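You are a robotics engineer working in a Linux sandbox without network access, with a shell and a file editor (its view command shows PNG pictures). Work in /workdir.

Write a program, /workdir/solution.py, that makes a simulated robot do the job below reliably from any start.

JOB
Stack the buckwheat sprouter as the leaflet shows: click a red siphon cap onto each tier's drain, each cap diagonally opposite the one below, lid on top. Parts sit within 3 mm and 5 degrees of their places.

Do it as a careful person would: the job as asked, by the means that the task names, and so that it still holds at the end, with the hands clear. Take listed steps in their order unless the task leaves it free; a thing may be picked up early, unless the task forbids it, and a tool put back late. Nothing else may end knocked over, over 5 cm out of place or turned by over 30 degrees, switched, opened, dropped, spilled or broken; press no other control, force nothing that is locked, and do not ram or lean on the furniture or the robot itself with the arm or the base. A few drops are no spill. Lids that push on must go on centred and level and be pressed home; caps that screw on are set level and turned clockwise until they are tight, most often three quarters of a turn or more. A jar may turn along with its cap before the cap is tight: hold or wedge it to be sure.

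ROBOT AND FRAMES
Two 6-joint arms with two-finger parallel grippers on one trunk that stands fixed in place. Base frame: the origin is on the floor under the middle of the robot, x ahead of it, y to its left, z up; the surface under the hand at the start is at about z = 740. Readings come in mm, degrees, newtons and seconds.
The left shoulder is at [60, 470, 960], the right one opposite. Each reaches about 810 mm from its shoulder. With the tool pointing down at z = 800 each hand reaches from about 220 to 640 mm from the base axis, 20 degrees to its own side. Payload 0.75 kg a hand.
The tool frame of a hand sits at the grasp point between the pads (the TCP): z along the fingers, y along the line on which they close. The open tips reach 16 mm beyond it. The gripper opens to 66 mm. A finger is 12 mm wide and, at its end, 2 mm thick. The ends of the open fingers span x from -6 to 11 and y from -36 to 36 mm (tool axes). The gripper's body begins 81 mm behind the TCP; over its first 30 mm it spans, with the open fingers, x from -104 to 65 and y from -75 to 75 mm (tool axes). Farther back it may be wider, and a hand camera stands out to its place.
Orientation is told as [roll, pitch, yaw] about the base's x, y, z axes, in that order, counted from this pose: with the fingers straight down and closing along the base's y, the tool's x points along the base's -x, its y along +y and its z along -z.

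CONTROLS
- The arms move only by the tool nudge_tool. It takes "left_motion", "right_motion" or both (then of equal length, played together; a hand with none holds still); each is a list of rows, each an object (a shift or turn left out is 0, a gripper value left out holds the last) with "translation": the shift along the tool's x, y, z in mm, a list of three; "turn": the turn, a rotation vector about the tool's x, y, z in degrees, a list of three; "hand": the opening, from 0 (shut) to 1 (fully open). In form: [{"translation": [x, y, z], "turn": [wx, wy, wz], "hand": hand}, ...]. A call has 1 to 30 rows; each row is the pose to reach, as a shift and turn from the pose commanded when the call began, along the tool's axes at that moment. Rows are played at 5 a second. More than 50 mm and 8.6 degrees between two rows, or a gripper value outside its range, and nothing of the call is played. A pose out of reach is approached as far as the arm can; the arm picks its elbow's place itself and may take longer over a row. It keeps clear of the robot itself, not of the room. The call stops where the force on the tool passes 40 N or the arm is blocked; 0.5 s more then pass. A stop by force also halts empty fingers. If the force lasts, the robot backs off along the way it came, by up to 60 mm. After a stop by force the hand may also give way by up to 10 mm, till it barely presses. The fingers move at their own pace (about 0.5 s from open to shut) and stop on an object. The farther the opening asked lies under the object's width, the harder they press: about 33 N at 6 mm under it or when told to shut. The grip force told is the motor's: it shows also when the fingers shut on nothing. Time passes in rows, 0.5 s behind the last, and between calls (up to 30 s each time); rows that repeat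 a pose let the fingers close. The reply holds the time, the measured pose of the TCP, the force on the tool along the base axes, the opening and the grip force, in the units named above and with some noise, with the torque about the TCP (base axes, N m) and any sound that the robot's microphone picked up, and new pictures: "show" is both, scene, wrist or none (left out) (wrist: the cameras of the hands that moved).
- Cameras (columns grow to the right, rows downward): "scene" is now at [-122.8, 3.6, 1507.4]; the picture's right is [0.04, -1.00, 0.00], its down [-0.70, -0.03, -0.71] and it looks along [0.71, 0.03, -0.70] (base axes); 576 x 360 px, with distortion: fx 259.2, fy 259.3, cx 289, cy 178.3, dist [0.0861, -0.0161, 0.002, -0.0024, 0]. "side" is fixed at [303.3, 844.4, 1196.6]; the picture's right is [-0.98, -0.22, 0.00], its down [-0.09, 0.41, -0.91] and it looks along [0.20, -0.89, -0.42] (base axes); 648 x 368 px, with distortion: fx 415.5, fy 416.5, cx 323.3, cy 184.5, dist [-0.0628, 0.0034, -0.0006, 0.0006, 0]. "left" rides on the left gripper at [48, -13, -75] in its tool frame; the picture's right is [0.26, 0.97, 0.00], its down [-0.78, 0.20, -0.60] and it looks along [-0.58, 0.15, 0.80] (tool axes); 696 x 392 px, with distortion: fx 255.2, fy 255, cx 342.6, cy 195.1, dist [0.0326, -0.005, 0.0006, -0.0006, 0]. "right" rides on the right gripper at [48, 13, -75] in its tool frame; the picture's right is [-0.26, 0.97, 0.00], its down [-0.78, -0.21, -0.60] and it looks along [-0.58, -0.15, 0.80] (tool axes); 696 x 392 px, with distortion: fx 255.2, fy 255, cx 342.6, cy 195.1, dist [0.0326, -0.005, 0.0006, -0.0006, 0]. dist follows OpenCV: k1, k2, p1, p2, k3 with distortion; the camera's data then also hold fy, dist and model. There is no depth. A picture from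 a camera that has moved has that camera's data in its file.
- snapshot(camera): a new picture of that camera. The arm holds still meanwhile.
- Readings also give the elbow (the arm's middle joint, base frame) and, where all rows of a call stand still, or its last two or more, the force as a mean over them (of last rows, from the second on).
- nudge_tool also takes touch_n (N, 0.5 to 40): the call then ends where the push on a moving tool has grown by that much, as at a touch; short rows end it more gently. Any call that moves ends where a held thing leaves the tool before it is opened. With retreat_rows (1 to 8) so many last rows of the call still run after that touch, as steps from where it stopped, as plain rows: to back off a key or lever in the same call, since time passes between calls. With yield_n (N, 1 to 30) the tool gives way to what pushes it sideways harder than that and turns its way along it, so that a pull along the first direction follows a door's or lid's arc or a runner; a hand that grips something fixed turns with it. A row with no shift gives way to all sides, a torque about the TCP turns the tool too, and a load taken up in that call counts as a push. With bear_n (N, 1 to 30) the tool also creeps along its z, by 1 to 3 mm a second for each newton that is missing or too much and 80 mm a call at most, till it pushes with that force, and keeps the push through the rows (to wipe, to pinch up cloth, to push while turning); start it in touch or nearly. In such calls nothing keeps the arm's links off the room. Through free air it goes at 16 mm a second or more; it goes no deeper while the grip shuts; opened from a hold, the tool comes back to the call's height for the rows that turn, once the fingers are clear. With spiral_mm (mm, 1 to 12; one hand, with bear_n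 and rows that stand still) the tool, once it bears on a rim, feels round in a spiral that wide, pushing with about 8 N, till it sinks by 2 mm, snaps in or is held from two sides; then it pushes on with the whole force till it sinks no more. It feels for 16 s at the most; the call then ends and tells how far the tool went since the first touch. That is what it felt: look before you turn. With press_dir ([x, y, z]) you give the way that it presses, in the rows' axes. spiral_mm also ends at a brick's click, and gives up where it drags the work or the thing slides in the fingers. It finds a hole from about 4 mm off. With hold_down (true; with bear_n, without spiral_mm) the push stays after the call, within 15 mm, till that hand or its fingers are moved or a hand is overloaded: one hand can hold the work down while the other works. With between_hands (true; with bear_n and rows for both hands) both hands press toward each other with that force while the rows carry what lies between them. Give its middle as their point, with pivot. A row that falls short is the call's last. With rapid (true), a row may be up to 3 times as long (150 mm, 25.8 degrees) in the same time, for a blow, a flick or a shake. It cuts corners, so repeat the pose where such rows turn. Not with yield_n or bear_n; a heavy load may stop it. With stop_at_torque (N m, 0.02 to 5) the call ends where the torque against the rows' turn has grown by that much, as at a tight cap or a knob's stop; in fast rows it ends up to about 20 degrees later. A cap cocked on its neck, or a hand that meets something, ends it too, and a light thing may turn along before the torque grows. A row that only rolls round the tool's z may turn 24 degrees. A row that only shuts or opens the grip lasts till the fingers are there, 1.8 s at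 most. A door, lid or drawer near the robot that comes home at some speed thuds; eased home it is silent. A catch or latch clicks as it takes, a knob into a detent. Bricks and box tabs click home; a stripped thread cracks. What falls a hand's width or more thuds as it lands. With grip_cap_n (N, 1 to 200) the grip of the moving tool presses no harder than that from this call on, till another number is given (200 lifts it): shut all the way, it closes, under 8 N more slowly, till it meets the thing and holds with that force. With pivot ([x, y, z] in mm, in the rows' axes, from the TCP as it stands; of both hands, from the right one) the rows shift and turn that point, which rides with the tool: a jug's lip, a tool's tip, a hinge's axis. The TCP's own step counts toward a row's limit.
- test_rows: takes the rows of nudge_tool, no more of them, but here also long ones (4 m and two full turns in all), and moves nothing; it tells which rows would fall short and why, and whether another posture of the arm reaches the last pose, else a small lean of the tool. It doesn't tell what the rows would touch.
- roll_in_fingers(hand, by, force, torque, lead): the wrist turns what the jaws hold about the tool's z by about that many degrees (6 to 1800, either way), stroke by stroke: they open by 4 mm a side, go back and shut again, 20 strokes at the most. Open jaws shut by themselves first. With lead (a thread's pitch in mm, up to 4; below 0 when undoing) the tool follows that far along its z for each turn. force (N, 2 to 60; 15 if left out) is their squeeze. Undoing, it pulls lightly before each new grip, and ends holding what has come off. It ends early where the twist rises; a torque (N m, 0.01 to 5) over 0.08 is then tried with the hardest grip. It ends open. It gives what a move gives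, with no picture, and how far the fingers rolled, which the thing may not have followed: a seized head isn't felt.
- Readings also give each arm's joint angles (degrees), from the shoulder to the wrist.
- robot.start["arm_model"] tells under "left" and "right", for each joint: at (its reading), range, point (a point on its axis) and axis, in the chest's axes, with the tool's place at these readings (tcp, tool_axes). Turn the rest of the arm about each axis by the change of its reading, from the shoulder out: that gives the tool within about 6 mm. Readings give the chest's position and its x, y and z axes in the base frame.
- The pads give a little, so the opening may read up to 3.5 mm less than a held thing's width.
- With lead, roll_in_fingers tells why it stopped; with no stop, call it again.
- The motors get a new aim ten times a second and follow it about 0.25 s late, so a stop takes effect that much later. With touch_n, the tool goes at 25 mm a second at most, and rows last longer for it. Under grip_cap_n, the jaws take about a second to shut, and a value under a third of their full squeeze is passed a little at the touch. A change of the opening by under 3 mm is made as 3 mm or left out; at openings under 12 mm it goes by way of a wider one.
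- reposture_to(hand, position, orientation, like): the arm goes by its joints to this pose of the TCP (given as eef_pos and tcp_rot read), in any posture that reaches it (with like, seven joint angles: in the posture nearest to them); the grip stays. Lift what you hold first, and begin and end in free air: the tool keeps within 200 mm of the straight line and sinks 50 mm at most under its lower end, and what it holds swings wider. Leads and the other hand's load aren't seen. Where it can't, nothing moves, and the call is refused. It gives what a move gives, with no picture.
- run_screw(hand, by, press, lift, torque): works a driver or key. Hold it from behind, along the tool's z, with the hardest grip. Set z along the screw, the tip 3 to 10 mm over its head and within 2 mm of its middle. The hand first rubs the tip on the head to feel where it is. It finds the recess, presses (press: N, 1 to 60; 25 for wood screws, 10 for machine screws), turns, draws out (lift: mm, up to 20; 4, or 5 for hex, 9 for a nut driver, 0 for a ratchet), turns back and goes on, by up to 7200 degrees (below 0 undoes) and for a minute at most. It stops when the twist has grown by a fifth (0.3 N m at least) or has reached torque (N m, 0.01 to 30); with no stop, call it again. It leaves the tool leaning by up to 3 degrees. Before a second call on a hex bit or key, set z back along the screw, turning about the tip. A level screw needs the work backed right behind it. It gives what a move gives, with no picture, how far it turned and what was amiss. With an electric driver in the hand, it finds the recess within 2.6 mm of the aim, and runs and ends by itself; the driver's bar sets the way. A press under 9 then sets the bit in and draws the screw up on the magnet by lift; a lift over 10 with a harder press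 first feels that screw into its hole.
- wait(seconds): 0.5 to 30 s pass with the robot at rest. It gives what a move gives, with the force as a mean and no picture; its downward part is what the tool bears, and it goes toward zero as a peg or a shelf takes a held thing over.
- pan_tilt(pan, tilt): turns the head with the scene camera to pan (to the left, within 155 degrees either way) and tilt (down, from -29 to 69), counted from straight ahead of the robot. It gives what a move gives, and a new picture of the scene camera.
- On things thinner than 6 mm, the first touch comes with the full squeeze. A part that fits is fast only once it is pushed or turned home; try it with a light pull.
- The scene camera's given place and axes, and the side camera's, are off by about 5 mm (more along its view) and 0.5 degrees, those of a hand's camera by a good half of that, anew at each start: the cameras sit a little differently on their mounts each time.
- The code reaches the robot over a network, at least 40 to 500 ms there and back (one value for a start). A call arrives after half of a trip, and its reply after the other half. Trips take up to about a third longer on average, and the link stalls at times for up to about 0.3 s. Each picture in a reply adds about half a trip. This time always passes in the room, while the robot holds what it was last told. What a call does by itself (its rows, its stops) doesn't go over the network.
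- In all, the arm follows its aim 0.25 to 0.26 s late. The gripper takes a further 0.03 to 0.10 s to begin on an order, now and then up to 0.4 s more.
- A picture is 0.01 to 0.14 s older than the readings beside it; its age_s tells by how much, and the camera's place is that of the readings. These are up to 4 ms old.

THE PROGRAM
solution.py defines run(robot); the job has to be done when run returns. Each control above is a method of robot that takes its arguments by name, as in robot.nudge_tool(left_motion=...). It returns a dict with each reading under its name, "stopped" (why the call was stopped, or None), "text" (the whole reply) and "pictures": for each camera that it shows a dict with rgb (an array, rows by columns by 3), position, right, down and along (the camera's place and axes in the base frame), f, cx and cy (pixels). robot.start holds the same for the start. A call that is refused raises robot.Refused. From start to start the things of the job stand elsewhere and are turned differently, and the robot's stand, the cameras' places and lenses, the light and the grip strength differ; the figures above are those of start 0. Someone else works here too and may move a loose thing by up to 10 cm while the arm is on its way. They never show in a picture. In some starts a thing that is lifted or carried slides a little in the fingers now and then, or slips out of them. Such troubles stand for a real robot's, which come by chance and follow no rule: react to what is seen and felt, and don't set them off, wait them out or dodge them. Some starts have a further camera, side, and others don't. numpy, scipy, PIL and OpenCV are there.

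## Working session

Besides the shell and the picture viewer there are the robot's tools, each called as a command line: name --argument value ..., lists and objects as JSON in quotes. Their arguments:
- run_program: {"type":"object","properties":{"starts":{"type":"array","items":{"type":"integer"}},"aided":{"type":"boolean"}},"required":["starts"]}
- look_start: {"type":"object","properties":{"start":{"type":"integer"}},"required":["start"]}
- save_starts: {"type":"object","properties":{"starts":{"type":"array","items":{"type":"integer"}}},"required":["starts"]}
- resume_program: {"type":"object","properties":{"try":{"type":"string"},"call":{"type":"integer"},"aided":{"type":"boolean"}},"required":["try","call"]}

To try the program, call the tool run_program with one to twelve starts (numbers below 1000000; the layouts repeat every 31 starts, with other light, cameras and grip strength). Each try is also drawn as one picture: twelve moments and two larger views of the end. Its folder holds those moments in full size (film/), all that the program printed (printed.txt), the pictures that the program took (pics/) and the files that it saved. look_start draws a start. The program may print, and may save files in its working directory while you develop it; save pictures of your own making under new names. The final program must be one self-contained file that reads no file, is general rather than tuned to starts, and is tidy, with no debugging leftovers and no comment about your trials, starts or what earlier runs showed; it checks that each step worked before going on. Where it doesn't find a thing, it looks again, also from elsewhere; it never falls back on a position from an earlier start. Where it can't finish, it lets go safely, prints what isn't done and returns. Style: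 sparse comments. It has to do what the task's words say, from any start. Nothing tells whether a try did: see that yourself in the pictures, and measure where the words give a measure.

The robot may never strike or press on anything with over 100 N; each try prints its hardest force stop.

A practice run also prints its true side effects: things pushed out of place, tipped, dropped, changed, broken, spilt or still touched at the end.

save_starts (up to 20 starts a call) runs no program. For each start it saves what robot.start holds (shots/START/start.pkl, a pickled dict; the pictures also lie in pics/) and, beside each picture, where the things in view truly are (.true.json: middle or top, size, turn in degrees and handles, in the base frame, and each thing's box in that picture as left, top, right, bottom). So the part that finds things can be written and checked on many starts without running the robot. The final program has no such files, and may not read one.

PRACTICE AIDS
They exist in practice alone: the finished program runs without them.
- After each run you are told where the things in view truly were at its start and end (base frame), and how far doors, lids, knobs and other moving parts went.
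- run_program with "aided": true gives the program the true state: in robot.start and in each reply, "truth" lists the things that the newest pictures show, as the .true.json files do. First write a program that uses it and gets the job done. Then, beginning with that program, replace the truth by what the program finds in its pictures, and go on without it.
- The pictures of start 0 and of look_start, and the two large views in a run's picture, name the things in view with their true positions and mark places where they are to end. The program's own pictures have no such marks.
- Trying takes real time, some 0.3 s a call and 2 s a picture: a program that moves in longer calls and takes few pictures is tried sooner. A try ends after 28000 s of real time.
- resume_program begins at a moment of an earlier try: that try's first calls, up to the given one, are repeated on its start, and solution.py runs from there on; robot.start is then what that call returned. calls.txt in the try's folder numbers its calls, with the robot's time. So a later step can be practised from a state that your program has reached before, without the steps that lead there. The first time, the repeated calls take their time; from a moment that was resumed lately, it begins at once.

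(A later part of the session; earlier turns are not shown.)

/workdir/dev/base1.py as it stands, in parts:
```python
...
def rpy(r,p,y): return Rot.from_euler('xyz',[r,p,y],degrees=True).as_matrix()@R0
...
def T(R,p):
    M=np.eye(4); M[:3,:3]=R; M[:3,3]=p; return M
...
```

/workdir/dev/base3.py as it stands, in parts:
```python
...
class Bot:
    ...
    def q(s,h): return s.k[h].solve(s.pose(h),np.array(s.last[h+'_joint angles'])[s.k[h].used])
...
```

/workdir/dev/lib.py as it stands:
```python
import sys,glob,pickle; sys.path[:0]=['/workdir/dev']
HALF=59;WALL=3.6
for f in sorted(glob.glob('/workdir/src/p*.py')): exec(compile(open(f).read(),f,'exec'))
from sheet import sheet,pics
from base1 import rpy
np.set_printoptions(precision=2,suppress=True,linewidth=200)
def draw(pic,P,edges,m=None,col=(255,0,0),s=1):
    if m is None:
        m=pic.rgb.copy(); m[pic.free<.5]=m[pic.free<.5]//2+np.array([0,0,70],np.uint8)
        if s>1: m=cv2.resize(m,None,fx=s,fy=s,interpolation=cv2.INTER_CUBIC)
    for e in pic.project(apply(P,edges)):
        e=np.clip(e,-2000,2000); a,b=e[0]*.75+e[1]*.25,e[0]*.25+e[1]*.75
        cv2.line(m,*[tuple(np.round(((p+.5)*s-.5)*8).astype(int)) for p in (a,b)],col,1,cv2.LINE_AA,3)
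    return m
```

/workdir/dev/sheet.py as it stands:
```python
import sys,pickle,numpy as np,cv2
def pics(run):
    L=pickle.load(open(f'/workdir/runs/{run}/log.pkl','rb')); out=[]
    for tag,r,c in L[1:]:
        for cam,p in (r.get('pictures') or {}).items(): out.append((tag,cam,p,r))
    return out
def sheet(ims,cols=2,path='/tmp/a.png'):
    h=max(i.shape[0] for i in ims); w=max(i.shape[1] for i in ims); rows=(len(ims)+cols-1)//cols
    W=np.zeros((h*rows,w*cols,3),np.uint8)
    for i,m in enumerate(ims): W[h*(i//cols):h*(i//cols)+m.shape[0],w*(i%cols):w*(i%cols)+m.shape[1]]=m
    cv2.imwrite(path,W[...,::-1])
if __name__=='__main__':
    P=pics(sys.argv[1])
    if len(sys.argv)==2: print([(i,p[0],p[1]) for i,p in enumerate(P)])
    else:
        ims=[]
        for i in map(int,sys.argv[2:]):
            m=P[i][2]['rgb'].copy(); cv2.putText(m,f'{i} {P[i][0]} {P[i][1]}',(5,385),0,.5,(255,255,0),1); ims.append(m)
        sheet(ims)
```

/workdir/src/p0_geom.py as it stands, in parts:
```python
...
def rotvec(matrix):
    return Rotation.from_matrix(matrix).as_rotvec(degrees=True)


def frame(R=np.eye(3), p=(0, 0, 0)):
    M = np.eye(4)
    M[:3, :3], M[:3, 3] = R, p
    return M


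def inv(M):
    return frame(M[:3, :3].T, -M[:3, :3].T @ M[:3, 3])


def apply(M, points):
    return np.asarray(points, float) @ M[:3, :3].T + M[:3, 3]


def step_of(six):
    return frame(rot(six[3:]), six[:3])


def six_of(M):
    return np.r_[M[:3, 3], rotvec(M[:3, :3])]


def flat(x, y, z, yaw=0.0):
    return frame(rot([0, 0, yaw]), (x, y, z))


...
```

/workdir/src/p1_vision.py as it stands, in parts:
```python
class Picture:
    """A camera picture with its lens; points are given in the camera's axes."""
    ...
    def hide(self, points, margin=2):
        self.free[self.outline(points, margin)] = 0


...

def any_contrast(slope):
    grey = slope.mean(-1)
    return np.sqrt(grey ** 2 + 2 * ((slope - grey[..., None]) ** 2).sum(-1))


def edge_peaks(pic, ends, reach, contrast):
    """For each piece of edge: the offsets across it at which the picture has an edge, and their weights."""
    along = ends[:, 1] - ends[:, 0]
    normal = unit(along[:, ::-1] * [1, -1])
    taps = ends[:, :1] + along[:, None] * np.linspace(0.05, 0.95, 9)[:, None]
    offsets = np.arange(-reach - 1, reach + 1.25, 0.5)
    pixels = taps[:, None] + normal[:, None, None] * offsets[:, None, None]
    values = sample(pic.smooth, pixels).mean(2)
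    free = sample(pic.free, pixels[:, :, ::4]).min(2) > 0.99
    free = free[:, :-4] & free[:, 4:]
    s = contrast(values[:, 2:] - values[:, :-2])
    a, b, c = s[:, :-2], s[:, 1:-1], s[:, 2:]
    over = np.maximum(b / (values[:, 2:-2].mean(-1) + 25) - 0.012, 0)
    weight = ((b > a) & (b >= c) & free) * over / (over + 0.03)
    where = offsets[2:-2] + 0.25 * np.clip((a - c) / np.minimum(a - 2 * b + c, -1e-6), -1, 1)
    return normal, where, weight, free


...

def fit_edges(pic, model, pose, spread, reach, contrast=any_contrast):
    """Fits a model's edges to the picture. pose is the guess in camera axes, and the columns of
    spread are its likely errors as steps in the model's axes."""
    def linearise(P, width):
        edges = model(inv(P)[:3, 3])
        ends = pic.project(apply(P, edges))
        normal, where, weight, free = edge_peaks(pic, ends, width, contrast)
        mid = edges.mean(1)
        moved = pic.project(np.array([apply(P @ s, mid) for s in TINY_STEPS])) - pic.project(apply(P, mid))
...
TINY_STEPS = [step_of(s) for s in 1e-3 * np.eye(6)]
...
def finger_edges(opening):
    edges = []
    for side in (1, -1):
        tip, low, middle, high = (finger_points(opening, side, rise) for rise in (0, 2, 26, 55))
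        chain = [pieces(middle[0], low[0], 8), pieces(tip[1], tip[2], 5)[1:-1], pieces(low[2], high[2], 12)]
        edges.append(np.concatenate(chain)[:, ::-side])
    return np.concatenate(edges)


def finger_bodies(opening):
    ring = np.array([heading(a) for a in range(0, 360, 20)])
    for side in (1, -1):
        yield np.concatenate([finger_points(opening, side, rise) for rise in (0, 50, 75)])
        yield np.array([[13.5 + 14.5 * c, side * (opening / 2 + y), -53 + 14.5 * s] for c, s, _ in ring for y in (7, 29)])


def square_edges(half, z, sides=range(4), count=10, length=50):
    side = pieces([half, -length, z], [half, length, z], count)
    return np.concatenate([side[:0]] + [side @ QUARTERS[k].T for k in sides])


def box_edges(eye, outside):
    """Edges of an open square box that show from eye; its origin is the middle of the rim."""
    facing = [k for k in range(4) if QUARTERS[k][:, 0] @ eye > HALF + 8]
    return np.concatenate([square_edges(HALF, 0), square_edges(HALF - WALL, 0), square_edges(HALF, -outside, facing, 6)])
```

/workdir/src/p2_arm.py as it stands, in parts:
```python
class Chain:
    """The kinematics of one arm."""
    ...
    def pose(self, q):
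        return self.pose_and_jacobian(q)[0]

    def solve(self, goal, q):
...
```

run_program --starts '[0,2,14,23]' --aided true

```text
start 0: the program crashed; ended at 114 s after 67 calls; force stops 1, the hardest at 45 N; side effects: none; picture: runs/008_start0/film.png
truly, at the start (base frame, mm): sprouting tier middle [482.0, 260.0, 763.0], turned -1.0 degrees; sprouting tier middle [627.0, 283.0, 763.0], turned -91.0 degrees; sprouting tier middle [593.0, -298.0, 763.0], turned 168.0 degrees; sprouter lid middle [453.0, -257.0, 760.0], turned -102.0 degrees; sprouter drip basin middle [483.0, -30.0, 758.0], turned -3.0 degrees; siphon cap middle [454.0, 391.0, 753.0], turned -91.0 degrees; siphon cap middle [509.0, 390.0, 753.0], turned -91.0 degrees; siphon cap middle [428.0, -370.0, 753.0], turned -102.0 degrees; sprouter fittings tray middle [513.0, -311.0, 745.0], turned -102.0 degrees; sprouter parts tray middle [552.0, 304.0, 745.0], turned -91.0 degrees
truly, at the end (base frame, mm): sprouting tier middle [482.0, 260.0, 763.0], turned -1.0 degrees; sprouting tier middle [627.0, 283.0, 763.0], turned -91.0 degrees; sprouting tier middle [593.0, -298.0, 763.0], turned 168.0 degrees; sprouter lid middle [453.0, -257.0, 760.0], turned -102.0 degrees; sprouter drip basin middle [483.0, -30.0, 758.0], turned -3.0 degrees; siphon cap middle [454.0, 391.0, 753.0], turned -91.0 degrees; siphon cap middle [509.0, 390.0, 753.0], turned -91.0 degrees; siphon cap middle [428.0, -370.0, 753.0], turned -102.0 degrees; brown gift box lid flap middle [315.0, -589.0, 741.0], turned to 0.0 degrees (shut 90.0, open 0.0); brown gift box lid middle [315.0, -685.0, 741.0], turned to 0.0 degrees (shut 90.0, open 0.0); brown gift box left lid wing middle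 [215.0, -682.0, 741.0], turned to 0.0 degrees (shut 90.0, open 0.0); brown gift box right lid wing middle [416.0, -682.0, 741.0], turned to 0.0 degrees (shut 90.0, open 0.0); sprouter parts tray middle [552.0, 304.0, 745.0], turned -91.0 degrees; sprouter fittings tray middle [513.0, -311.0, 745.0], turned -102.0 degrees; brown gift box back wall middle [315.0, -786.0, 741.0], turned to -0.0 degrees (shut 90.0, open 0.0); granola bar middle [510.0, -720.0, 748.0], turned -87.0 degrees
truly, parts that move: brown gift box lid flap turns from 90 (shut) to 0 (open) degrees: 0 at the start, 0 to 0 on the way, 0 at the end; brown gift box lid turns from 90 (shut) to 0 (open) degrees: 0 at the start, 0 to 0 on the way, 0 at the end; brown gift box left lid wing turns from 90 (shut) to 0 (open) degrees: 0 at the start, 0 to 0 on the way, 0 at the end; brown gift box right lid wing turns from 90 (shut) to 0 (open) degrees: 0 at the start, 0 to 0 on the way, 0 at the end; brown gift box back wall turns from 90 (shut) to 0 (open) degrees: -0 at the start, -0 to -0 on the way, -0 at the end
reach [407.63558838  59.06573674 857.31727984]
105.8 stopped in row 3 (left hand): the force on the tool passed its limit at 45 N (the readings are from after the stop); the commanded pose is now the measured one []
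Traceback (most recent call last):
  File "solution.py", line 172, in run
    b.goto(h,[350,sg*40,850],R)
    ~~~~~~^^^^^^^^^^^^^^^^^^^^^
  File "solution.py", line 140, in goto
    return b.play(h,P+[P[-1],P[-1],k.pose(q+MID)],hand,tag=(kind,h,q,dq),**kw)
           ~~~~~~^^^^^^^^^^^^^^^^^^^^^^^^^^^^^^^^^^^^^^^^^^^^^^^^^^^^^^^^^^^^^
  File "solution.py", line 122, in play
    rep=s.r.nudge_tool(**{h+'_motion':rows},**kw); s.cmd[h]=poses[-1].copy()
Refused: row 1 steps farther than a row can; nothing moved

start 2: the program crashed; ended at 121 s after 67 calls; force stops 0; side effects: none; picture: runs/008_start2/film.png
truly, at the start (base frame, mm): sprouting tier middle [485.0, 218.0, 763.0], turned -1.0 degrees; sprouting tier middle [631.0, 241.0, 763.0], turned -91.0 degrees; sprouting tier middle [607.0, -311.0, 763.0], turned 174.0 degrees; sprouter lid middle [464.0, -285.0, 760.0], turned -96.0 degrees; sprouter drip basin middle [510.0, -77.0, 758.0], turned -28.0 degrees; siphon cap middle [457.0, 348.0, 753.0], turned -91.0 degrees; siphon cap middle [512.0, 348.0, 753.0], turned -91.0 degrees; siphon cap middle [451.0, -399.0, 753.0], turned -96.0 degrees; sprouter parts tray middle [556.0, 262.0, 745.0], turned -91.0 degrees; sprouter fittings tray middle [529.0, -332.0, 745.0], turned -96.0 degrees
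truly, at the end (base frame, mm): sprouting tier middle [485.0, 218.0, 763.0], turned -1.0 degrees; sprouting tier middle [631.0, 241.0, 763.0], turned -91.0 degrees; sprouting tier middle [607.0, -311.0, 763.0], turned 174.0 degrees; sprouter lid middle [464.0, -285.0, 760.0], turned -96.0 degrees; sprouter drip basin middle [510.0, -77.0, 758.0], turned -28.0 degrees; siphon cap middle [457.0, 348.0, 753.0], turned -91.0 degrees; siphon cap middle [512.0, 348.0, 753.0], turned -91.0 degrees; siphon cap middle [451.0, -399.0, 753.0], turned -96.0 degrees; brown gift box lid flap middle [315.0, -639.0, 741.0], turned to 0.0 degrees (shut 90.0, open 0.0); sprouter parts tray middle [556.0, 262.0, 745.0], turned -91.0 degrees; brown gift box lid middle [315.0, -735.0, 741.0], turned to 0.0 degrees (shut 90.0, open 0.0); brown gift box left lid wing middle [215.0, -732.0, 741.0], turned to 0.0 degrees (shut 90.0, open 0.0); sprouter fittings tray middle [529.0, -332.0, 745.0], turned -96.0 degrees; brown gift box right lid wing middle [416.0, -732.0, 741.0], turned to 0.0 degrees (shut 90.0, open 0.0); granola bar middle [510.0, -770.0, 748.0], turned -87.0 degrees; brown gift box back wall middle [315.0, -836.0, 741.0], turned to -0.0 degrees (shut 90.0, open 0.0)
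truly, parts that move: brown gift box lid flap turns from 90 (shut) to 0 (open) degrees: 0 at the start, 0 to 0 on the way, 0 at the end; brown gift box lid turns from 90 (shut) to 0 (open) degrees: 0 at the start, 0 to 0 on the way, 0 at the end; brown gift box left lid wing turns from 90 (shut) to 0 (open) degrees: 0 at the start, 0 to 0 on the way, 0 at the end; brown gift box right lid wing turns from 90 (shut) to 0 (open) degrees: 0 at the start, 0 to 0 on the way, 0 at the end; brown gift box back wall turns from 90 (shut) to 0 (open) degrees: -0 at the start, -0 to -0 on the way, -0 at the end
reach [435.85196367  13.08090091 857.31727984]
Traceback (most recent call last):
  File "solution.py", line 172, in run
    b.goto(h,[350,sg*40,850],R)
    ~~~~~~^^^^^^^^^^^^^^^^^^^^^
  File "solution.py", line 140, in goto
    return b.play(h,P+[P[-1],P[-1],k.pose(q+MID)],hand,tag=(kind,h,q,dq),**kw)
           ~~~~~~^^^^^^^^^^^^^^^^^^^^^^^^^^^^^^^^^^^^^^^^^^^^^^^^^^^^^^^^^^^^^
  File "solution.py", line 122, in play
    rep=s.r.nudge_tool(**{h+'_motion':rows},**kw); s.cmd[h]=poses[-1].copy()
Refused: row 1 steps farther than a row can; nothing moved

start 14: the program crashed; ended at 106 s after 67 calls; force stops 1, the hardest at 48 N; side effects: none; picture: runs/008_start14/film.png
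truly, at the start (base frame, mm): sprouting tier middle [485.0, 240.0, 763.0], turned 0.0 degrees; sprouting tier middle [630.0, 265.0, 763.0], turned -90.0 degrees; sprouting tier middle [618.0, -300.0, 763.0], turned 179.0 degrees; sprouter lid middle [473.0, -287.0, 760.0], turned -91.0 degrees; sprouter drip basin middle [483.0, 41.0, 758.0], turned 51.0 degrees; siphon cap middle [455.0, 370.0, 753.0], turned -90.0 degrees; siphon cap middle [510.0, 370.0, 753.0], turned -90.0 degrees; siphon cap middle [471.0, -402.0, 753.0], turned -91.0 degrees; sprouter parts tray middle [555.0, 285.0, 745.0], turned -90.0 degrees; sprouter fittings tray middle [542.0, -328.0, 745.0], turned -91.0 degrees
truly, at the end (base frame, mm): sprouting tier middle [485.0, 240.0, 763.0], turned 0.0 degrees; sprouting tier middle [630.0, 265.0, 763.0], turned -90.0 degrees; sprouting tier middle [618.0, -300.0, 763.0], turned 179.0 degrees; sprouter lid middle [473.0, -287.0, 760.0], turned -91.0 degrees; sprouter drip basin middle [483.0, 41.0, 758.0], turned 51.0 degrees; siphon cap middle [455.0, 370.0, 753.0], turned -90.0 degrees; siphon cap middle [510.0, 370.0, 753.0], turned -90.0 degrees; siphon cap middle [471.0, -402.0, 753.0], turned -91.0 degrees; brown gift box lid flap middle [315.0, -639.0, 741.0], turned to 0.0 degrees (shut 90.0, open 0.0); sprouter parts tray middle [555.0, 285.0, 745.0], turned -90.0 degrees; brown gift box lid middle [315.0, -735.0, 741.0], turned to 0.0 degrees (shut 90.0, open 0.0); brown gift box left lid wing middle [215.0, -732.0, 741.0], turned to 0.0 degrees (shut 90.0, open 0.0); brown gift box right lid wing middle [416.0, -732.0, 741.0], turned to 0.0 degrees (shut 90.0, open 0.0); sprouter fittings tray middle [542.0, -328.0, 745.0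], turned -91.0 degrees; granola bar middle [510.0, -770.0, 748.0], turned -87.0 degrees; brown gift box back wall middle [315.0, -836.0, 741.0], turned to -0.0 degrees (shut 90.0, open 0.0)
truly, parts that move: brown gift box lid flap turns from 90 (shut) to 0 (open) degrees: 0 at the start, 0 to 0 on the way, 0 at the end; brown gift box lid turns from 90 (shut) to 0 (open) degrees: 0 at the start, 0 to 0 on the way, 0 at the end; brown gift box left lid wing turns from 90 (shut) to 0 (open) degrees: 0 at the start, 0 to 0 on the way, 0 at the end; brown gift box right lid wing turns from 90 (shut) to 0 (open) degrees: 0 at the start, 0 to 0 on the way, 0 at the end; brown gift box back wall turns from 90 (shut) to 0 (open) degrees: -0 at the start, -0 to -0 on the way, -0 at the end
reach [401.04739583 124.04378766 857.31727984]
98.5 stopped in row 3 (left hand): the force on the tool passed its limit at 48 N (the readings are from after the stop); the commanded pose is now the measured one []
Traceback (most recent call last):
  File "solution.py", line 172, in run
    b.goto(h,[350,sg*40,850],R)
    ~~~~~~^^^^^^^^^^^^^^^^^^^^^
  File "solution.py", line 140, in goto
    return b.play(h,P+[P[-1],P[-1],k.pose(q+MID)],hand,tag=(kind,h,q,dq),**kw)
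           ~~~~~~^^^^^^^^^^^^^^^^^^^^^^^^^^^^^^^^^^^^^^^^^^^^^^^^^^^^^^^^^^^^^
  File "solution.py", line 122, in play
    rep=s.r.nudge_tool(**{h+'_motion':rows},**kw); s.cmd[h]=poses[-1].copy()
Refused: row 1 steps farther than a row can; nothing moved

start 23: the program crashed; ended at 118 s after 67 calls; force stops 1, the hardest at 43 N; side effects: none; picture: runs/008_start23/film.png
truly, at the start (base frame, mm): sprouting tier middle [472.0, 297.0, 763.0], turned -6.0 degrees; sprouting tier middle [618.0, 307.0, 763.0], turned -96.0 degrees; sprouting tier middle [626.0, -227.0, 763.0], turned -179.0 degrees; sprouter lid middle [481.0, -220.0, 760.0], turned -89.0 degrees; sprouter drip basin middle [593.0, 52.0, 758.0], turned 152.0 degrees; siphon cap middle [455.0, 429.0, 753.0], turned -96.0 degrees; siphon cap middle [509.0, 424.0, 753.0], turned -96.0 degrees; siphon cap middle [483.0, -335.0, 753.0], turned -89.0 degrees; sprouter parts tray middle [546.0, 335.0, 745.0], turned -96.0 degrees; sprouter fittings tray middle [551.0, -259.0, 745.0], turned -89.0 degrees
truly, at the end (base frame, mm): sprouting tier middle [472.0, 297.0, 763.0], turned -6.0 degrees; sprouting tier middle [618.0, 307.0, 763.0], turned -96.0 degrees; sprouting tier middle [626.0, -227.0, 763.0], turned -179.0 degrees; sprouter lid middle [481.0, -220.0, 760.0], turned -89.0 degrees; sprouter drip basin middle [593.0, 52.0, 758.0], turned 152.0 degrees; siphon cap middle [455.0, 429.0, 753.0], turned -96.0 degrees; siphon cap middle [509.0, 424.0, 753.0], turned -96.0 degrees; siphon cap middle [483.0, -335.0, 753.0], turned -89.0 degrees; brown gift box lid flap middle [315.0, -539.0, 741.0], turned to 0.0 degrees (shut 90.0, open 0.0); brown gift box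 lid middle [315.0, -635.0, 741.0], turned to 0.0 degrees (shut 90.0, open 0.0); brown gift box left lid wing middle [215.0, -632.0, 741.0], turned to 0.0 degrees (shut 90.0, open 0.0); brown gift box right lid wing middle [415.0, -632.0, 741.0], turned to 0.0 degrees (shut 90.0, open 0.0); sprouter fittings tray middle [551.0, -259.0, 745.0], turned -89.0 degrees; brown gift box back wall middle [315.0, -736.0, 741.0], turned to -0.0 degrees (shut 90.0, open 0.0); brown gift box left back ear middle [205.0, -736.0, 741.0], turned to 0.0 degrees (shut 90.0, open 0.0); granola bar middle [510.0, -670.0, 748.0], turned -87.0 degrees
truly, parts that move: brown gift box lid flap turns from 90 (shut) to 0 (open) degrees: 0 at the start, 0 to 0 on the way, 0 at the end; brown gift box lid turns from 90 (shut) to 0 (open) degrees: 0 at the start, 0 to 0 on the way, 0 at the end; brown gift box left lid wing turns from 90 (shut) to 0 (open) degrees: 0 at the start, 0 to 0 on the way, 0 at the end; brown gift box right lid wing turns from 90 (shut) to 0 (open) degrees: 0 at the start, 0 to 0 on the way, 0 at the end; brown gift box back wall turns from 90 (shut) to 0 (open) degrees: -0 at the start, -0 to -0 on the way, -0 at the end; brown gift box left back ear turns from 90 (shut) to 0 (open) degrees: 0 at the start, 0 to 0 on the way, 0 at the end
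reach [501.19066611 123.99684862 857.31727984]
109.3 stopped in row 2 (left hand): the force on the tool passed its limit at 43 N (the readings are from after the stop); the commanded pose is now the measured one []
Traceback (most recent call last):
  File "solution.py", line 172, in run
    b.goto(h,[350,sg*40,850],R)
    ~~~~~~^^^^^^^^^^^^^^^^^^^^^
  File "solution.py", line 140, in goto
    return b.play(h,P+[P[-1],P[-1],k.pose(q+MID)],hand,tag=(kind,h,q,dq),**kw)
           ~~~~~~^^^^^^^^^^^^^^^^^^^^^^^^^^^^^^^^^^^^^^^^^^^^^^^^^^^^^^^^^^^^^
  File "solution.py", line 122, in play
    rep=s.r.nudge_tool(**{h+'_motion':rows},**kw); s.cmd[h]=poses[-1].copy()
Refused: row 1 steps farther than a row can; nothing moved
```

```bash
cd /workdir/dev; cat > an5.py <<'E'
from lib import *
for run in('008_start0','008_start2','008_start14','008_start23'):
  L=pickle.load(open(f'/workdir/runs/{run}/log.pkl','rb')); h='left'; k=Chain(L[0][1],h); E=[]
  for tag,r,c in L:
    if not isinstance(tag,tuple): continue
    P=frame(rpy(*r[h+'_tcp_rot']),r[h+'_eef_pos']); q=k.solve(P,tag[2])
    if tag[0]=='fine':
        E.append(P[:3,3]-k.pose(tag[2])[:3,3])
        if run=='008_start2' and len(E)<=16: print(np.sign(tag[3].round(1)).astype(int),q-tag[2],E[-1])
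    if tag[0]=='press' and run in('008_start2','008_start14'):
        print(tag[3],'lag',k.solve(c[h],q)-q,P[:3,3],r[h+'_tcp_rot'],r[h+'_ft_force'])
        if r['stopped']: break
  print(run,np.mean(E,0),np.std(E,0))
E
python3 an5.py
```

```text
008_start0 [-0.11  0.67 -1.46] [0.6  0.95 1.47]
[ 0  1  1  0 -1  1] [-0.03  0.07  0.06  0.05  0.27  0.15] [-0.7  1.3 -0.9]
[ 0 -1 -1  0 -1 -1] [-0.05  0.02 -0.59 -0.15  0.18 -0.19] [ 2.3 -1.7  2.6]
[ 1  0  1  1 -1  1] [ 0.07 -0.02 -0.16 -0.16 -0.21  0.14] [ 0.8 -1.5  0.9]
[-1  0  1  1  1 -1] [-0.07  0.    0.13  0.03  0.17 -0.09] [-0.3  1.4 -0.6]
[ 1  1  0  0 -1  1] [-0.04 -0.19  0.36 -0.1  -0.06 -0.1 ] [-0.2  1.5  0. ]
[ 0  1 -1  1 -1  1] [0.01 0.   0.14 0.15 0.14 0.04] [-1.2  0.8 -0.7]
[ 0  1  0 -1 -1  0] [ 0.04  0.09  0.08 -0.21 -0.05  0.14] [-0.1  0.6 -1.2]
[ 0  1  0  1 -1 -1] [ 0.06  0.34 -0.29 -0.04  0.56  0.17] [-1.   0.8 -1.7]
[-1 -1 -1  0  1 -1] [ 0.05  0.1  -0.06  0.01  0.06  0.05] [-0.5 -0.2 -0.6]
[-1 -1  1  0 -1  0] [ 0.01  0.06  0.21  0.   -0.26  0.11] [-0.3  0.3 -1.5]
[ 0 -1 -1  0  1 -1] [ 0.02  0.07  0.11  0.01 -0.07  0.12] [-0.5  0.3 -1.1]
[ 0 -1 -1  0  1 -1] [ 0.01  0.   -0.01  0.01  0.1   0.11] [-0.3  0.2 -0. ]
[ 0  1  1  0 -1 -1] [ 0.   -0.07  0.67  0.05 -0.2   0.08] [-1.8  2.4 -2.5]
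[ 0  1 -1  0 -1 -1] [ 0.02  0.26 -0.21 -0.22 -0.03 -0.08] [ 0.8 -0.2 -1.4]
[ 0  1  1  1 -1  1] [-0.01  0.07 -0.04  0.12  0.07  0.03] [-0.3 -0.  -0.4]
[ 0  1  1 -1 -1  0] [ 0.02  0.12  0.13  0.03  0.05 -0.09] [-1.   0.9 -1.7]
0 lag [-0.06 -0.26 -0.1   0.   -0.26  0.14] [349.9  39.2 757.3] [0.0, 0.0, -50.2] [0.4, -2.2, 1.6]
1 lag [-0.05  0.41 -0.08  0.07 -0.06  0.11] [348.9  41.2 753.1] [0.1, 0.4, -50.2] [4.1, -4.3, 14.7]
2 lag [ 0.04  1.42  0.19 -0.16 -0.02  0.33] [349.   41.3 753.1] [-0.1, 0.4, -50.2] [2.7, -1.8, 20.1]
3 lag [ 0.04  2.41  0.49 -0.16 -0.01  0.33] [349.   41.3 753. ] [-0.1, 0.4, -50.2] [-4.2, 4.4, 23.6]
4 lag [ 0.05  3.39  0.81 -0.16 -0.01  0.34] [349.1  41.3 752.9] [-0.1, 0.4, -50.2] [2.3, -2.6, 33.8]
5 lag [ 0.05  4.39  1.11 -0.16 -0.01  0.34] [349.1  41.3 752.9] [-0.1, 0.4, -50.2] [0.7, 0.0, 39.1]
6 lag [-0.02  5.45  1.35 -0.15  0.09  0.36] [348.7  40.8 753.2] [-0.1, 0.3, -50.3] [-1.6, 2.5, 6.3]
7 lag [-0.01  6.43  1.67 -0.15  0.09  0.37] [348.8  40.8 753.1] [-0.1, 0.3, -50.3] [3.2, -3.9, 14.3]
4 lag [-0.05  3.48  0.8  -0.06 -0.2   0.28] [348.4  41.3 753.7] [0.0, 0.5, -50.3] [-3.1, 3.0, -2.3]
2 lag [-0.03  2.63  1.12 -0.06 -0.26  0.3 ] [353.8  33.5 768.3] [-0.2, -1.5, -50.3] [-1.3, 1.9, -3.5]
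0 lag [-0.01  2.87  0.84 -0.36 -0.38  0.49] [358.   26.  790.5] [-0.7, -3.9, -50.3] [-1.3, 1.8, -4.0]
-3 lag [-0.04  2.9   0.53 -0.27 -0.19  0.45] [364.8  15.9 822.2] [-1.0, -7.7, -50.3] [1.0, 1.2, -3.7]
008_start2 [-0.26  0.47 -1.02] [0.78 0.87 1.15]
0 lag [ 0.   -0.01 -0.56  0.02  0.14 -0.01] [350.1  40.  757.6] [0.0, -0.2, -50.0] [-0.4, 0.3, 1.8]
1 lag [-0.    0.69 -0.16  0.1   0.04 -0.06] [349.8  40.8 755.3] [0.1, 0.1, -50.0] [0.1, -0.4, 11.2]
2 lag [ 0.04  1.7   0.13 -0.01  0.06  0.04] [349.8  40.8 755.3] [0.0, 0.1, -50.0] [-0.2, 2.8, 17.5]
3 lag [ 0.04  2.7   0.45 -0.01  0.03  0.05] [349.9  40.8 755.4] [0.0, 0.1, -50.0] [-0.1, 0.1, 25.8]
4 lag [ 0.04  3.7   0.75 -0.01  0.04  0.05] [349.9  40.8 755.4] [0.0, 0.1, -50.0] [0.6, 1.4, 32.1]
5 lag [-0.47  4.71  1.03 -0.35  0.18 -0.19] [345.4  37.3 755.4] [-0.3, 0.0, -50.1] [-2.2, -0.1, 1.5]
008_start14 [-0.22  0.83 -1.42] [0.7  0.65 1.16]
008_start23 [-0.51  0.55 -1.93] [0.55 0.61 1.  ]
```

```bash
cd /workdir/dev; python3 - <<'E'
p='/workdir/src/p1_vision.py'; s=open(p).read()
a=s.index("def any_contrast"); b=s.index("def edge_peaks")
s=s[:a]+'''def dark_inside(slope):
    return slope.mean(-1)


def white_inside(slope):
    s = -slope @ [0.5, 0.1, 0.4]
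    return np.maximum(s, -0.25 * s)


def green_inside(slope):
    s = -slope @ [-0.8, 1.5, -0.7]
    return np.maximum(s, -0.25 * s)


def red_inside(slope):
    return -slope @ [0.8, -0.6, -0.4]


'''+s[b:]
s=s.replace("contrast=any_contrast","contrast")
s=s.replace("""    return np.concatenate([square_edges(HALF, 0), square_edges(HALF - WALL, 0), square_edges(HALF, -outside, facing, 6)])""","""    return np.concatenate([square_edges(HALF, 0), square_edges(HALF - WALL, 0),
                           square_edges(HALF, -outside, facing, 6)])""")
open(p,'w').write(s)
E
cat > an3.py <<'E'
from lib import *
out={}; ims=[]
for run in('008_start0','008_start2','008_start14','008_start23'):
    P=pics(run); h='left'; r=P[1][3]; pic=Picture(P[1][2]); TP=lambda r:frame(rpy(*r[h+'_tcp_rot']),r[h+'_eef_pos'])
    k=Chain(pickle.load(open(f'/workdir/runs/{run}/log.pkl','rb'))[0][1],h)
    told=inv(TP(r))@pic.pose
    f=fit_edges(pic,lambda e:finger_edges(r[h+'_opening']),inv(told),np.diag([2.5,2.5,3,.3,.3,.3]),25,dark_inside)
    mount=inv(f.pose); print(run,mount[:3,3],f.support)
    th=P[0][3]['truth']; ts=[t for t in th if t['name']=='sprouting tier']; bs=[t for t in th if 'basin' in t['name']][0]
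    OB={n:flat(*t['centre'][:2],t['foot_top_z'][1],t['yaw']) for n,t in (('tier0',ts[0]),('tier1',ts[1]),('basin',bs))}; out[run]=(k,OB,[])
    for i,(tag,cam,p,r) in enumerate(P):
        if tag not in OB: continue
        pic=Picture(p); O=OB[tag]
        for b in finger_bodies(r[h+'_opening']): pic.hide(apply(inv(mount),b))
        G=inv(TP(r))@O
        sp=np.array([six_of(inv(G)@s@G)*1e3 for s in TINY_STEPS]).T*np.array([6,6,5,4,4,4])
        md=lambda e:box_edges(e,36 if tag=='basin' else 32)
        f=fit_edges(pic,md,inv(mount)@G,sp,45,green_inside if tag=='basin' else white_inside)
        true=O@inv(mount@f.pose); q=k.solve(TP(r),np.array(r[h+'_joint angles'])[k.used])
        print(i,tag,q.round(0),'dp',(true[:3,3]-TP(r)[:3,3]).round(1),'dr',rotvec(true[:3,:3]@TP(r)[:3,:3].T).round(1),'%.2f %.2f'%(f.support,f.seen))
        out[run][2].append((tag,q,mount,f.pose,f.info))
        if run in('008_start2','008_start23') and i in(10,12): ims.append(draw(pic,f.pose,md(inv(f.pose)[:3,3])))
sheet(ims); pickle.dump(out,open('/tmp/an3.pkl','wb'))
E
python3 an3.py
```

```text
008_start0 [ 48.86 -12.03 -75.33] 0.8592002893075749
2 tier0 [26. 24. 91.  0. 66. -0.] dp [ 2.3  1.5 -2.1] dr [-6.6  2.6  6.9] 0.58 0.91
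3 tier0 [27. 21. 88.  0. 71. -0.] dp [ 1.9 -2.1  2.9] dr [-7.7  2.8  6. ] 0.57 0.98
4 tier0 [29. 27. 86. -0. 68. 73.] dp [-2.  -4.6  0.7] dr [-5.3  2.4  6.6] 0.61 0.85
5 tier0 [ 23.  27.  86.  -0.  67. -73.] dp [ 0.6 -2.4  3.4] dr [-7.1  1.8  6.5] 0.47 0.79
6 tier0 [  25.   31.   78.   -0.   71. -142.] dp [ 1.4 -5.   1.5] dr [-4.6  2.4  5.9] 0.54 0.78
7 tier0 [ 26.   5. 125.  -0.  24.  -0.] dp [5.9 9.2 3.8] dr [-6.8  1.8  8.4] 0.53 0.92
8 tier1 [18. 35. 73. -0. 60. -0.] dp [4.6 3.9 5.2] dr [-7.6  2.1  6.2] 0.47 1.00
9 tier1 [ 18.  22. 102.  -0.  26.  -0.] dp [-2.2  9.7  6.5] dr [-5.1 -0.9  9.3] 0.40 0.91
10 tier1 [21. 26. 91. -2. 38. 64.] dp [ 6.  10.2  5. ] dr [-7.2  2.2  7.2] 0.51 0.95
12 basin [50. 32. 86. -0. 32.  0.] dp [ 5.1  8.  10.7] dr [-5.   2.8  8.1] 0.28 0.93
008_start2 [ 50.55 -11.82 -72.95] 0.8563157825534309
2 tier0 [31. 28. 85. -0. 68. -0.] dp [ 1.9  4.2 -3.7] dr [-1.4  2.6  0.9] 0.55 0.90
3 tier0 [31. 25. 81. -0. 74. -0.] dp [ 1.3  2.6 -0.1] dr [-2.5  2.3  0.6] 0.55 1.00
4 tier0 [34. 31. 79.  0. 70. 73.] dp [-1.4  3.   0.7] dr [-2.   1.7  0.6] 0.64 0.89
5 tier0 [ 28.  31.  79.  -0.  70. -73.] dp [-0.7 -0.   0.8] dr [-1.8  1.6  0.7] 0.51 0.95
6 tier0 [  29.   36.   70.    0.   74. -142.] dp [-2.2  0.1  1.3] dr [-1.4  1.3  0.6] 0.51 0.85
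7 tier0 [ 31.   9. 120.   0.  26.  -1.] dp [3.8 4.2 0.3] dr [-1.3  2.2  1.7] 0.48 0.98
8 tier1 [22. 39. 66. -0. 64.  0.] dp [-1.  5.  5.] dr [-2.1  2.1  0.7] 0.50 0.94
9 tier1 [22. 25. 97.  0. 28. -0.] dp [3.8 5.6 3.2] dr [-1.2  2.4  1.7] 0.51 0.99
10 tier1 [25. 29. 86. -2. 40. 64.] dp [5.  4.4 0.7] dr [-1.3  2.8  1.2] 0.50 0.97
12 basin [51. 42. 68.  0. 41. -0.] dp [1.7 4.6 1.5] dr [-1.5  0.9  1.7] 0.33 0.98
008_start14 [ 46.11 -18.28 -76.35] 0.6662379728121639
2 tier0 [28. 26. 88. -0. 67. -0.] dp [ 1.8  3.6 -4.5] dr [-1.8  1.5  0.7] 0.53 0.90
3 tier0 [28. 23. 85. -0. 72.  0.] dp [ 1.8  0.9 -0.1] dr [-3.3  1.5  0.3] 0.58 1.00
4 tier0 [31. 29. 83.  0. 69. 73.] dp [-2.4  2.7  1.9] dr [-4.   0.7  0.5] 0.62 0.89
5 tier0 [ 26.  29.  83.  -0.  69. -73.] dp [-0.1 -2.1  0.4] dr [-2.   0.9  0.5] 0.51 0.90
6 tier0 [  27.   34.   73.    0.   73. -142.] dp [-3.3 -2.   0.7] dr [-1.7 -0.4  0.4] 0.49 0.81
7 tier0 [ 28.   7. 122.   0.  25.  -0.] dp [3.4 2.  4.3] dr [-1.6  1.7  1.4] 0.53 0.91
8 tier1 [20. 37. 69. -0. 62.  0.] dp [3.5 0.6 1.3] dr [-2.2  1.6  0.6] 0.47 0.92
9 tier1 [ 20.  23. 100.  -0.  27.   0.] dp [1.6 5.8 6.7] dr [-1.7  1.3  1.2] 0.44 0.94
10 tier1 [22. 27. 89. -2. 39. 64.] dp [3.4 2.8 1.6] dr [-1.8  1.1  0.8] 0.48 0.92
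12 basin [ 46.  23. 101.  -1.  26.   0.] dp [-0.4  3.5  0.7] dr [-1.7  0.2  1. ] 0.22 0.87
008_start23 [ 47.3  -12.52 -75.77] 0.8782475863489043
2 tier0 [23. 19. 98.  0. 63.  0.] dp [ 1.7 -2.8  0.1] dr [-0.7 -0.5 -3.9] 0.56 0.94
3 tier0 [23. 16. 95. -0. 69. -0.] dp [ 2.  -2.8 -0.5] dr [-0.6 -0.7 -4. ] 0.60 1.00
4 tier0 [26. 22. 93.  0. 65. 73.] dp [ 1.  -0.9  0.1] dr [-1.4 -0.8 -4. ] 0.57 0.85
5 tier0 [ 20.  22.  93.  -0.  65. -73.] dp [ 0.6 -2.7 -0.2] dr [-0.5 -1.  -4. ] 0.56 0.88
6 tier0 [  21.   27.   85.   -0.   68. -142.] dp [ 0.6 -1.6 -1.1] dr [-0.8 -0.9 -4. ] 0.57 0.86
7 tier0 [ 23.   1. 130.  -0.  23.   0.] dp [2.3 2.1 1.4] dr [ 0.6 -1.8 -3.6] 0.56 0.92
8 tier1 [16. 32. 78. -0. 58.  0.] dp [ 2.  -0.9  1. ] dr [-0.5 -0.7 -4. ] 0.51 0.94
9 tier1 [ 16.  19. 106.   0.  24.  -0.] dp [ 1.  -0.8  2.2] dr [ 1.  -2.  -3.4] 0.45 0.98
10 tier1 [19. 23. 96. -2. 36. 64.] dp [ 1.  -4.1  2.9] dr [ 1.6 -0.9 -3.3] 0.48 0.94
12 basin [38. 36. 79. -0. 35.  0.] dp [-1.7  7.8  1.9] dr [-2.8 -5.4 -4.7] 0.21 0.93
```

View /tmp/a.png

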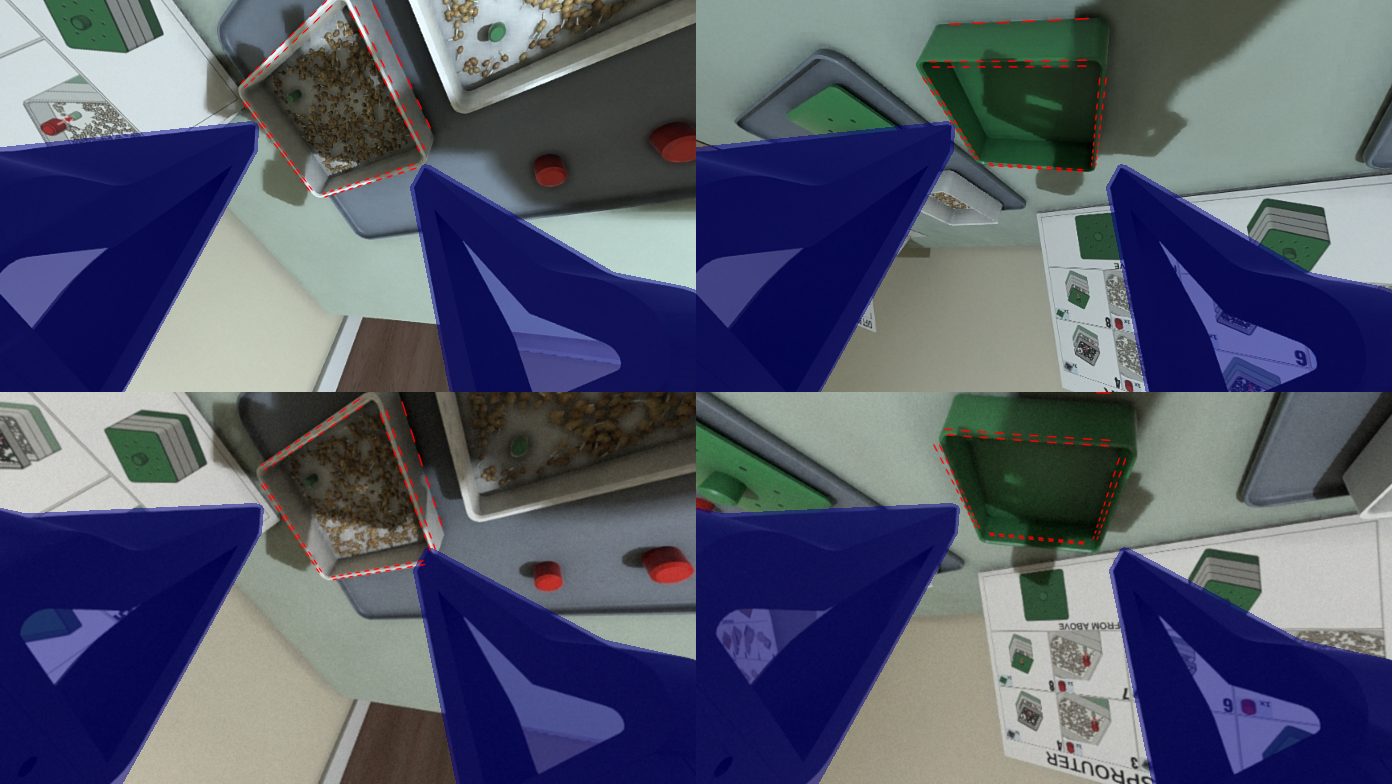

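```bash
cd /workdir/dev; python3 - <<'E'
p='/workdir/src/p1_vision.py'; s=open(p).read()
s=s.replace("return slope.mean(-1)","return -slope.mean(-1)").replace("-slope @","slope @").replace("[:, ::-side])","[:, ::side])")
s=s.replace("square_edges(HALF - WALL, 0),","square_edges(HALF - WALL, 0)[:, ::-1],")
open(p,'w').write(s)
E
python3 an3.py | cut -c1-120; cat > an6.py <<'E'
from lib import *
from scipy.optimize import least_squares
out=pickle.load(open('/tmp/an3.pkl','rb'))
for run,(k,OB,obs) in out.items():
    names=list(OB)
    def errs(x):
        E=[]
        for tag,q,mount,pose,info in obs:
            i=names.index(tag); O=OB[tag]@flat(*x[12+3*i:14+3*i],0,x[14+3*i])
            E.append(six_of(inv(pose)@inv(k.pose(q+x[:6])@mount@step_of(x[6:12]))@O))
        return np.array(E)
    def res(x):
        R=[np.linalg.cholesky(np.linalg.inv(np.linalg.inv(o[4]+1e-6*np.eye(6))+np.diag([.3,.3,.3,.1,.1,.1])**2)).T@e for o,e in zip(obs,errs(x))]
        return np.r_[np.concatenate(R),x/np.r_[[5]*6,[.5]*3,[.2]*3,[.4]*9]]
    s=least_squares(res,np.zeros(21),loss='soft_l1'); print(run,s.x[:6],s.x[6:12],'\n',errs(s.x).T.round(1))
E
python3 an6.py
```

```text
008_start0 [ 48.86 -12.03 -75.33] 0.8592002962413191
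2 tier0 [26. 24. 91.  0. 66. -0.] dp [ 1.5 -2.1  3.4] dr [-7.2  2.4  6.8] 0.69 0.93
3 tier0 [27. 21. 88.  0. 71. -0.] dp [ 1.7 -2.1  2.9] dr [-7.7  2.7  6. ] 0.69 0.98
4 tier0 [29. 27. 86. -0. 68. 73.] dp [-0.3 -2.1  2.5] dr [-6.7  2.1  6.5] 0.68 0.84
5 tier0 [ 23.  27.  86.  -0.  67. -73.] dp [ 0.6 -2.3  3.3] dr [-7.1  1.8  6.5] 0.58 0.79
6 tier0 [  25.   31.   78.   -0.   71. -142.] dp [-1.3 -3.   4.6] dr [-6.4  0.9  6.3] 0.59 0.79
7 tier0 [ 26.   5. 125.  -0.  24.  -0.] dp [6.1 9.4 3.7] dr [-6.9  1.9  8.4] 0.61 0.91
8 tier1 [18. 35. 73. -0. 60. -0.] dp [2.4 4.2 4.4] dr [-7.8  1.2  6.1] 0.61 1.00
9 tier1 [ 18.  22. 102.  -0.  26.  -0.] dp [ 3.9 14.3  4.6] dr [-6.9  0.6  8. ] 0.51 0.91
10 tier1 [21. 26. 91. -2. 38. 64.] dp [ 4.2 10.4  4.1] dr [-7.2  1.4  7. ] 0.62 0.95
12 basin [50. 32. 86. -0. 32.  0.] dp [-0.6  8.9  9.7] dr [-5.2  2.7  7.8] 0.35 0.96
008_start2 [ 50.55 -11.82 -72.95] 0.8563158028978274
2 tier0 [31. 28. 85. -0. 68. -0.] dp [1.  2.1 0.7] dr [-2.2  2.3  0.8] 0.62 0.88
3 tier0 [31. 25. 81. -0. 74. -0.] dp [0.8 2.3 0.1] dr [-2.4  2.2  0.6] 0.65 1.00
4 tier0 [34. 31. 79.  0. 70. 73.] dp [-1.   2.8  0.6] dr [-1.9  1.8  0.7] 0.71 0.89
5 tier0 [ 28.  31.  79.  -0.  70. -73.] dp [-0.8  0.2  0.8] dr [-1.9  1.6  0.7] 0.61 0.95
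6 tier0 [  29.   36.   70.    0.   74. -142.] dp [-1.8  0.3  1.2] dr [-1.5  1.4  0.6] 0.60 0.85
7 tier0 [ 31.   9. 120.   0.  26.  -1.] dp [3.9 4.  1.2] dr [-1.   2.4  1.5] 0.58 0.98
8 tier1 [22. 39. 66. -0. 64.  0.] dp [2.  2.6 0. ] dr [-2.2  1.5  0.6] 0.61 0.94
9 tier1 [22. 25. 97.  0. 28. -0.] dp [ 2.3  6.7 -0.5] dr [-1.7  1.1  1.3] 0.63 0.98
10 tier1 [25. 29. 86. -2. 40. 64.] dp [ 2.5  4.2 -0.6] dr [-1.1  1.8  1. ] 0.62 0.97
12 basin [51. 42. 68.  0. 41. -0.] dp [2.1 4.7 1.5] dr [-1.5  1.   1.6] 0.44 0.98
008_start14 [ 46.11 -18.28 -76.35] 0.666237933244631
2 tier0 [28. 26. 88. -0. 67. -0.] dp [ 0.8 -0.2 -0. ] dr [-2.8  1.2  0.7] 0.60 0.88
3 tier0 [28. 23. 85. -0. 72.  0.] dp [ 1.3  0.6 -0.1] dr [-3.2  1.3  0.4] 0.70 1.00
4 tier0 [31. 29. 83.  0. 69. 73.] dp [-0.  -0.2  0. ] dr [-2.4  1.1  0.6] 0.67 0.89
5 tier0 [ 26.  29.  83.  -0.  69. -73.] dp [-0.  -1.7  0.3] dr [-2.2  0.9  0.4] 0.62 0.90
6 tier0 [  27.   34.   73.    0.   73. -142.] dp [-2.8 -1.5  0.5] dr [-1.9 -0.2  0.4] 0.59 0.81
7 tier0 [ 28.   7. 122.   0.  25.  -0.] dp [3.3 2.9 1.3] dr [-1.9  0.9  1.2] 0.60 0.91
8 tier1 [20. 37. 69. -0. 62.  0.] dp [1.1 1.1 0.5] dr [-2.4  0.6  0.4] 0.61 0.92
9 tier1 [ 20.  23. 100.  -0.  27.   0.] dp [1.1 3.8 1.2] dr [-1.6 -0.2  1.2] 0.52 0.92
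10 tier1 [22. 27. 89. -2. 39. 64.] dp [1.6 2.4 0.6] dr [-1.6  0.3  0.7] 0.60 0.92
12 basin [ 46.  23. 101.  -1.  26.   0.] dp [3.1 0.3 1.9] dr [-0.9  0.9  1.1] 0.37 0.87
008_start23 [ 47.3  -12.52 -75.77] 0.8782476407138814
2 tier0 [23. 19. 98.  0. 63.  0.] dp [ 1.4 -2.8  0.1] dr [-0.7 -0.7 -3.9] 0.67 0.94
3 tier0 [23. 16. 95. -0. 69. -0.] dp [ 1.7 -2.7 -0.5] dr [-0.6 -0.8 -3.9] 0.71 1.00
4 tier0 [26. 22. 93.  0. 65. 73.] dp [ 0.7 -0.9  0. ] dr [-1.5 -0.9 -4. ] 0.68 0.85
5 tier0 [ 20.  22.  93.  -0.  65. -73.] dp [ 0.6 -2.3 -0.3] dr [-0.6 -1.  -4. ] 0.67 0.88
6 tier0 [  21.   27.   85.   -0.   68. -142.] dp [ 0.7 -1.5 -1.3] dr [-0.9 -0.8 -4. ] 0.66 0.86
7 tier0 [ 23.   1. 130.  -0.  23.   0.] dp [ 1.8 -2.1  2.6] dr [ 1.  -1.4 -3.5] 0.60 0.93
8 tier1 [16. 32. 78. -0. 58.  0.] dp [ 0.1 -0.9  0.6] dr [-0.4 -1.4 -4. ] 0.64 0.95
9 tier1 [ 16.  19. 106.   0.  24.  -0.] dp [-0.7 -0.8  2.3] dr [ 1.1 -2.  -3.3] 0.60 1.00
10 tier1 [19. 23. 96. -2. 36. 64.] dp [-0.3 -3.5  1.7] dr [ 1.6 -1.5 -3.4] 0.57 0.94
12 basin [38. 36. 79. -0. 35.  0.] dp [ 1.5 -2.9  4.6] dr [ 0.2 -1.2 -3.6] 0.32 0.98
008_start0 [-2.78 -0.82  0.97  7.7  -1.3   1.05] [-0.13  0.17  0.33 -0.   -0.09 -0.04] 
 [[ 0.   0.3 -0.5 -0.1 -0.1  1.8 -0.1 -0.5  0.1 -2.9]
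 [ 0.2  0.1  0.1  0.1  0.1 -0.1 -0.7  0.1  0.1  1.8]
 [ 0.2 -0.4 -0.7 -0.   0.4  1.1 -0.2  0.5 -0.2  5.3]
 [-0.3 -0.6  0.1 -0.1  0.7 -0.7 -0.1  0.3 -0.1  0.8]
 [ 0.4  0.5 -0.2 -0.  -1.   0.2 -0.2  0.   0.  -2. ]
 [-0.1 -0.1 -0.2 -0.1  0.1 -0.  -0.   0.2 -0.2  0.3]]
008_start2 [-1.08 -0.04 -0.15  2.66  0.69 -0.88] [ 0.09  0.31  1.22  0.06  0.01 -0.01] 
 [[ 0.1  0.2 -0.3 -0.1  0.3 -0.4  0.3 -0.6  0.3 -0.8]
 [ 0.3  0.1  0.3 -0.2  0.1 -0.1  1.  -0.2  0.2  0.2]
 [ 0.1 -0.3  0.2  0.2  0.5  0.2 -0.3 -0.1 -0.7  2.8]
 [-0.3 -0.5 -0.   0.1  0.5  0.1 -0.1  0.1 -0.4 -0. ]
 [ 0.6  0.4 -0.   0.  -0.2  1.1 -0.2 -0.2  0.5 -1.1]
 [-0.  -0.  -0.1 -0.1  0.  -0.1  0.  -0.1 -0.1  0.2]]
008_start14 [-0.84 -0.27  0.25  2.52 -0.35 -1.05] [ 0.06  0.24  1.31  0.13 -0.1  -0.07] 
 [[ 0.1  0.3 -0.5 -0.  -0.4  0.5 -0.3 -0.2  0.3 -0.6]
 [ 0.3  0.1 -0.   0.1  0.   0.1 -0.2 -0.2  0.1  0.1]
 [-0.2 -0.2 -0.2  0.1 -0.2  0.6 -0.3  0.6 -0.1  0.4]
 [-0.4 -0.8 -0.1  0.   0.2 -0.4 -0.1  0.5 -0.   0.2]
 [ 0.3  0.4  0.2  0.1 -0.8  0.4 -0.1  0.1  0.4 -0.4]
 [ 0.1 -0.1  0.  -0.1  0.  -0.1  0.   0.1 -0.1 -0.1]]
008_start23 [ 0.15 -0.64  0.85  0.28 -1.56 -3.77] [-0.07 -0.04  1.21  0.13 -0.07 -0.03] 
 [[-0.1  0.3 -0.4  0.  -0.3  1.  -0.3 -0.5  0.4  0.4]
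 [-0.2  0.1 -0.   0.2  0.5 -0.2 -0.3  0.3 -0.1  0.1]
 [ 0.3 -0.1 -0.1 -0.  -1.1  1.  -0.6  0.3 -0.5  0.7]
 [ 0.1  0.1 -0.5 -0.1 -0.3  0.2  0.1  0.4 -0.2  0.5]
 [ 0.4  0.2  0.2  0.   0.4  0.2 -0.5 -0.1  0.8 -0.6]
 [ 0.   0.  -0.1 -0.  -0.   0.1 -0.2  0.   0.2 -0.2]]
```

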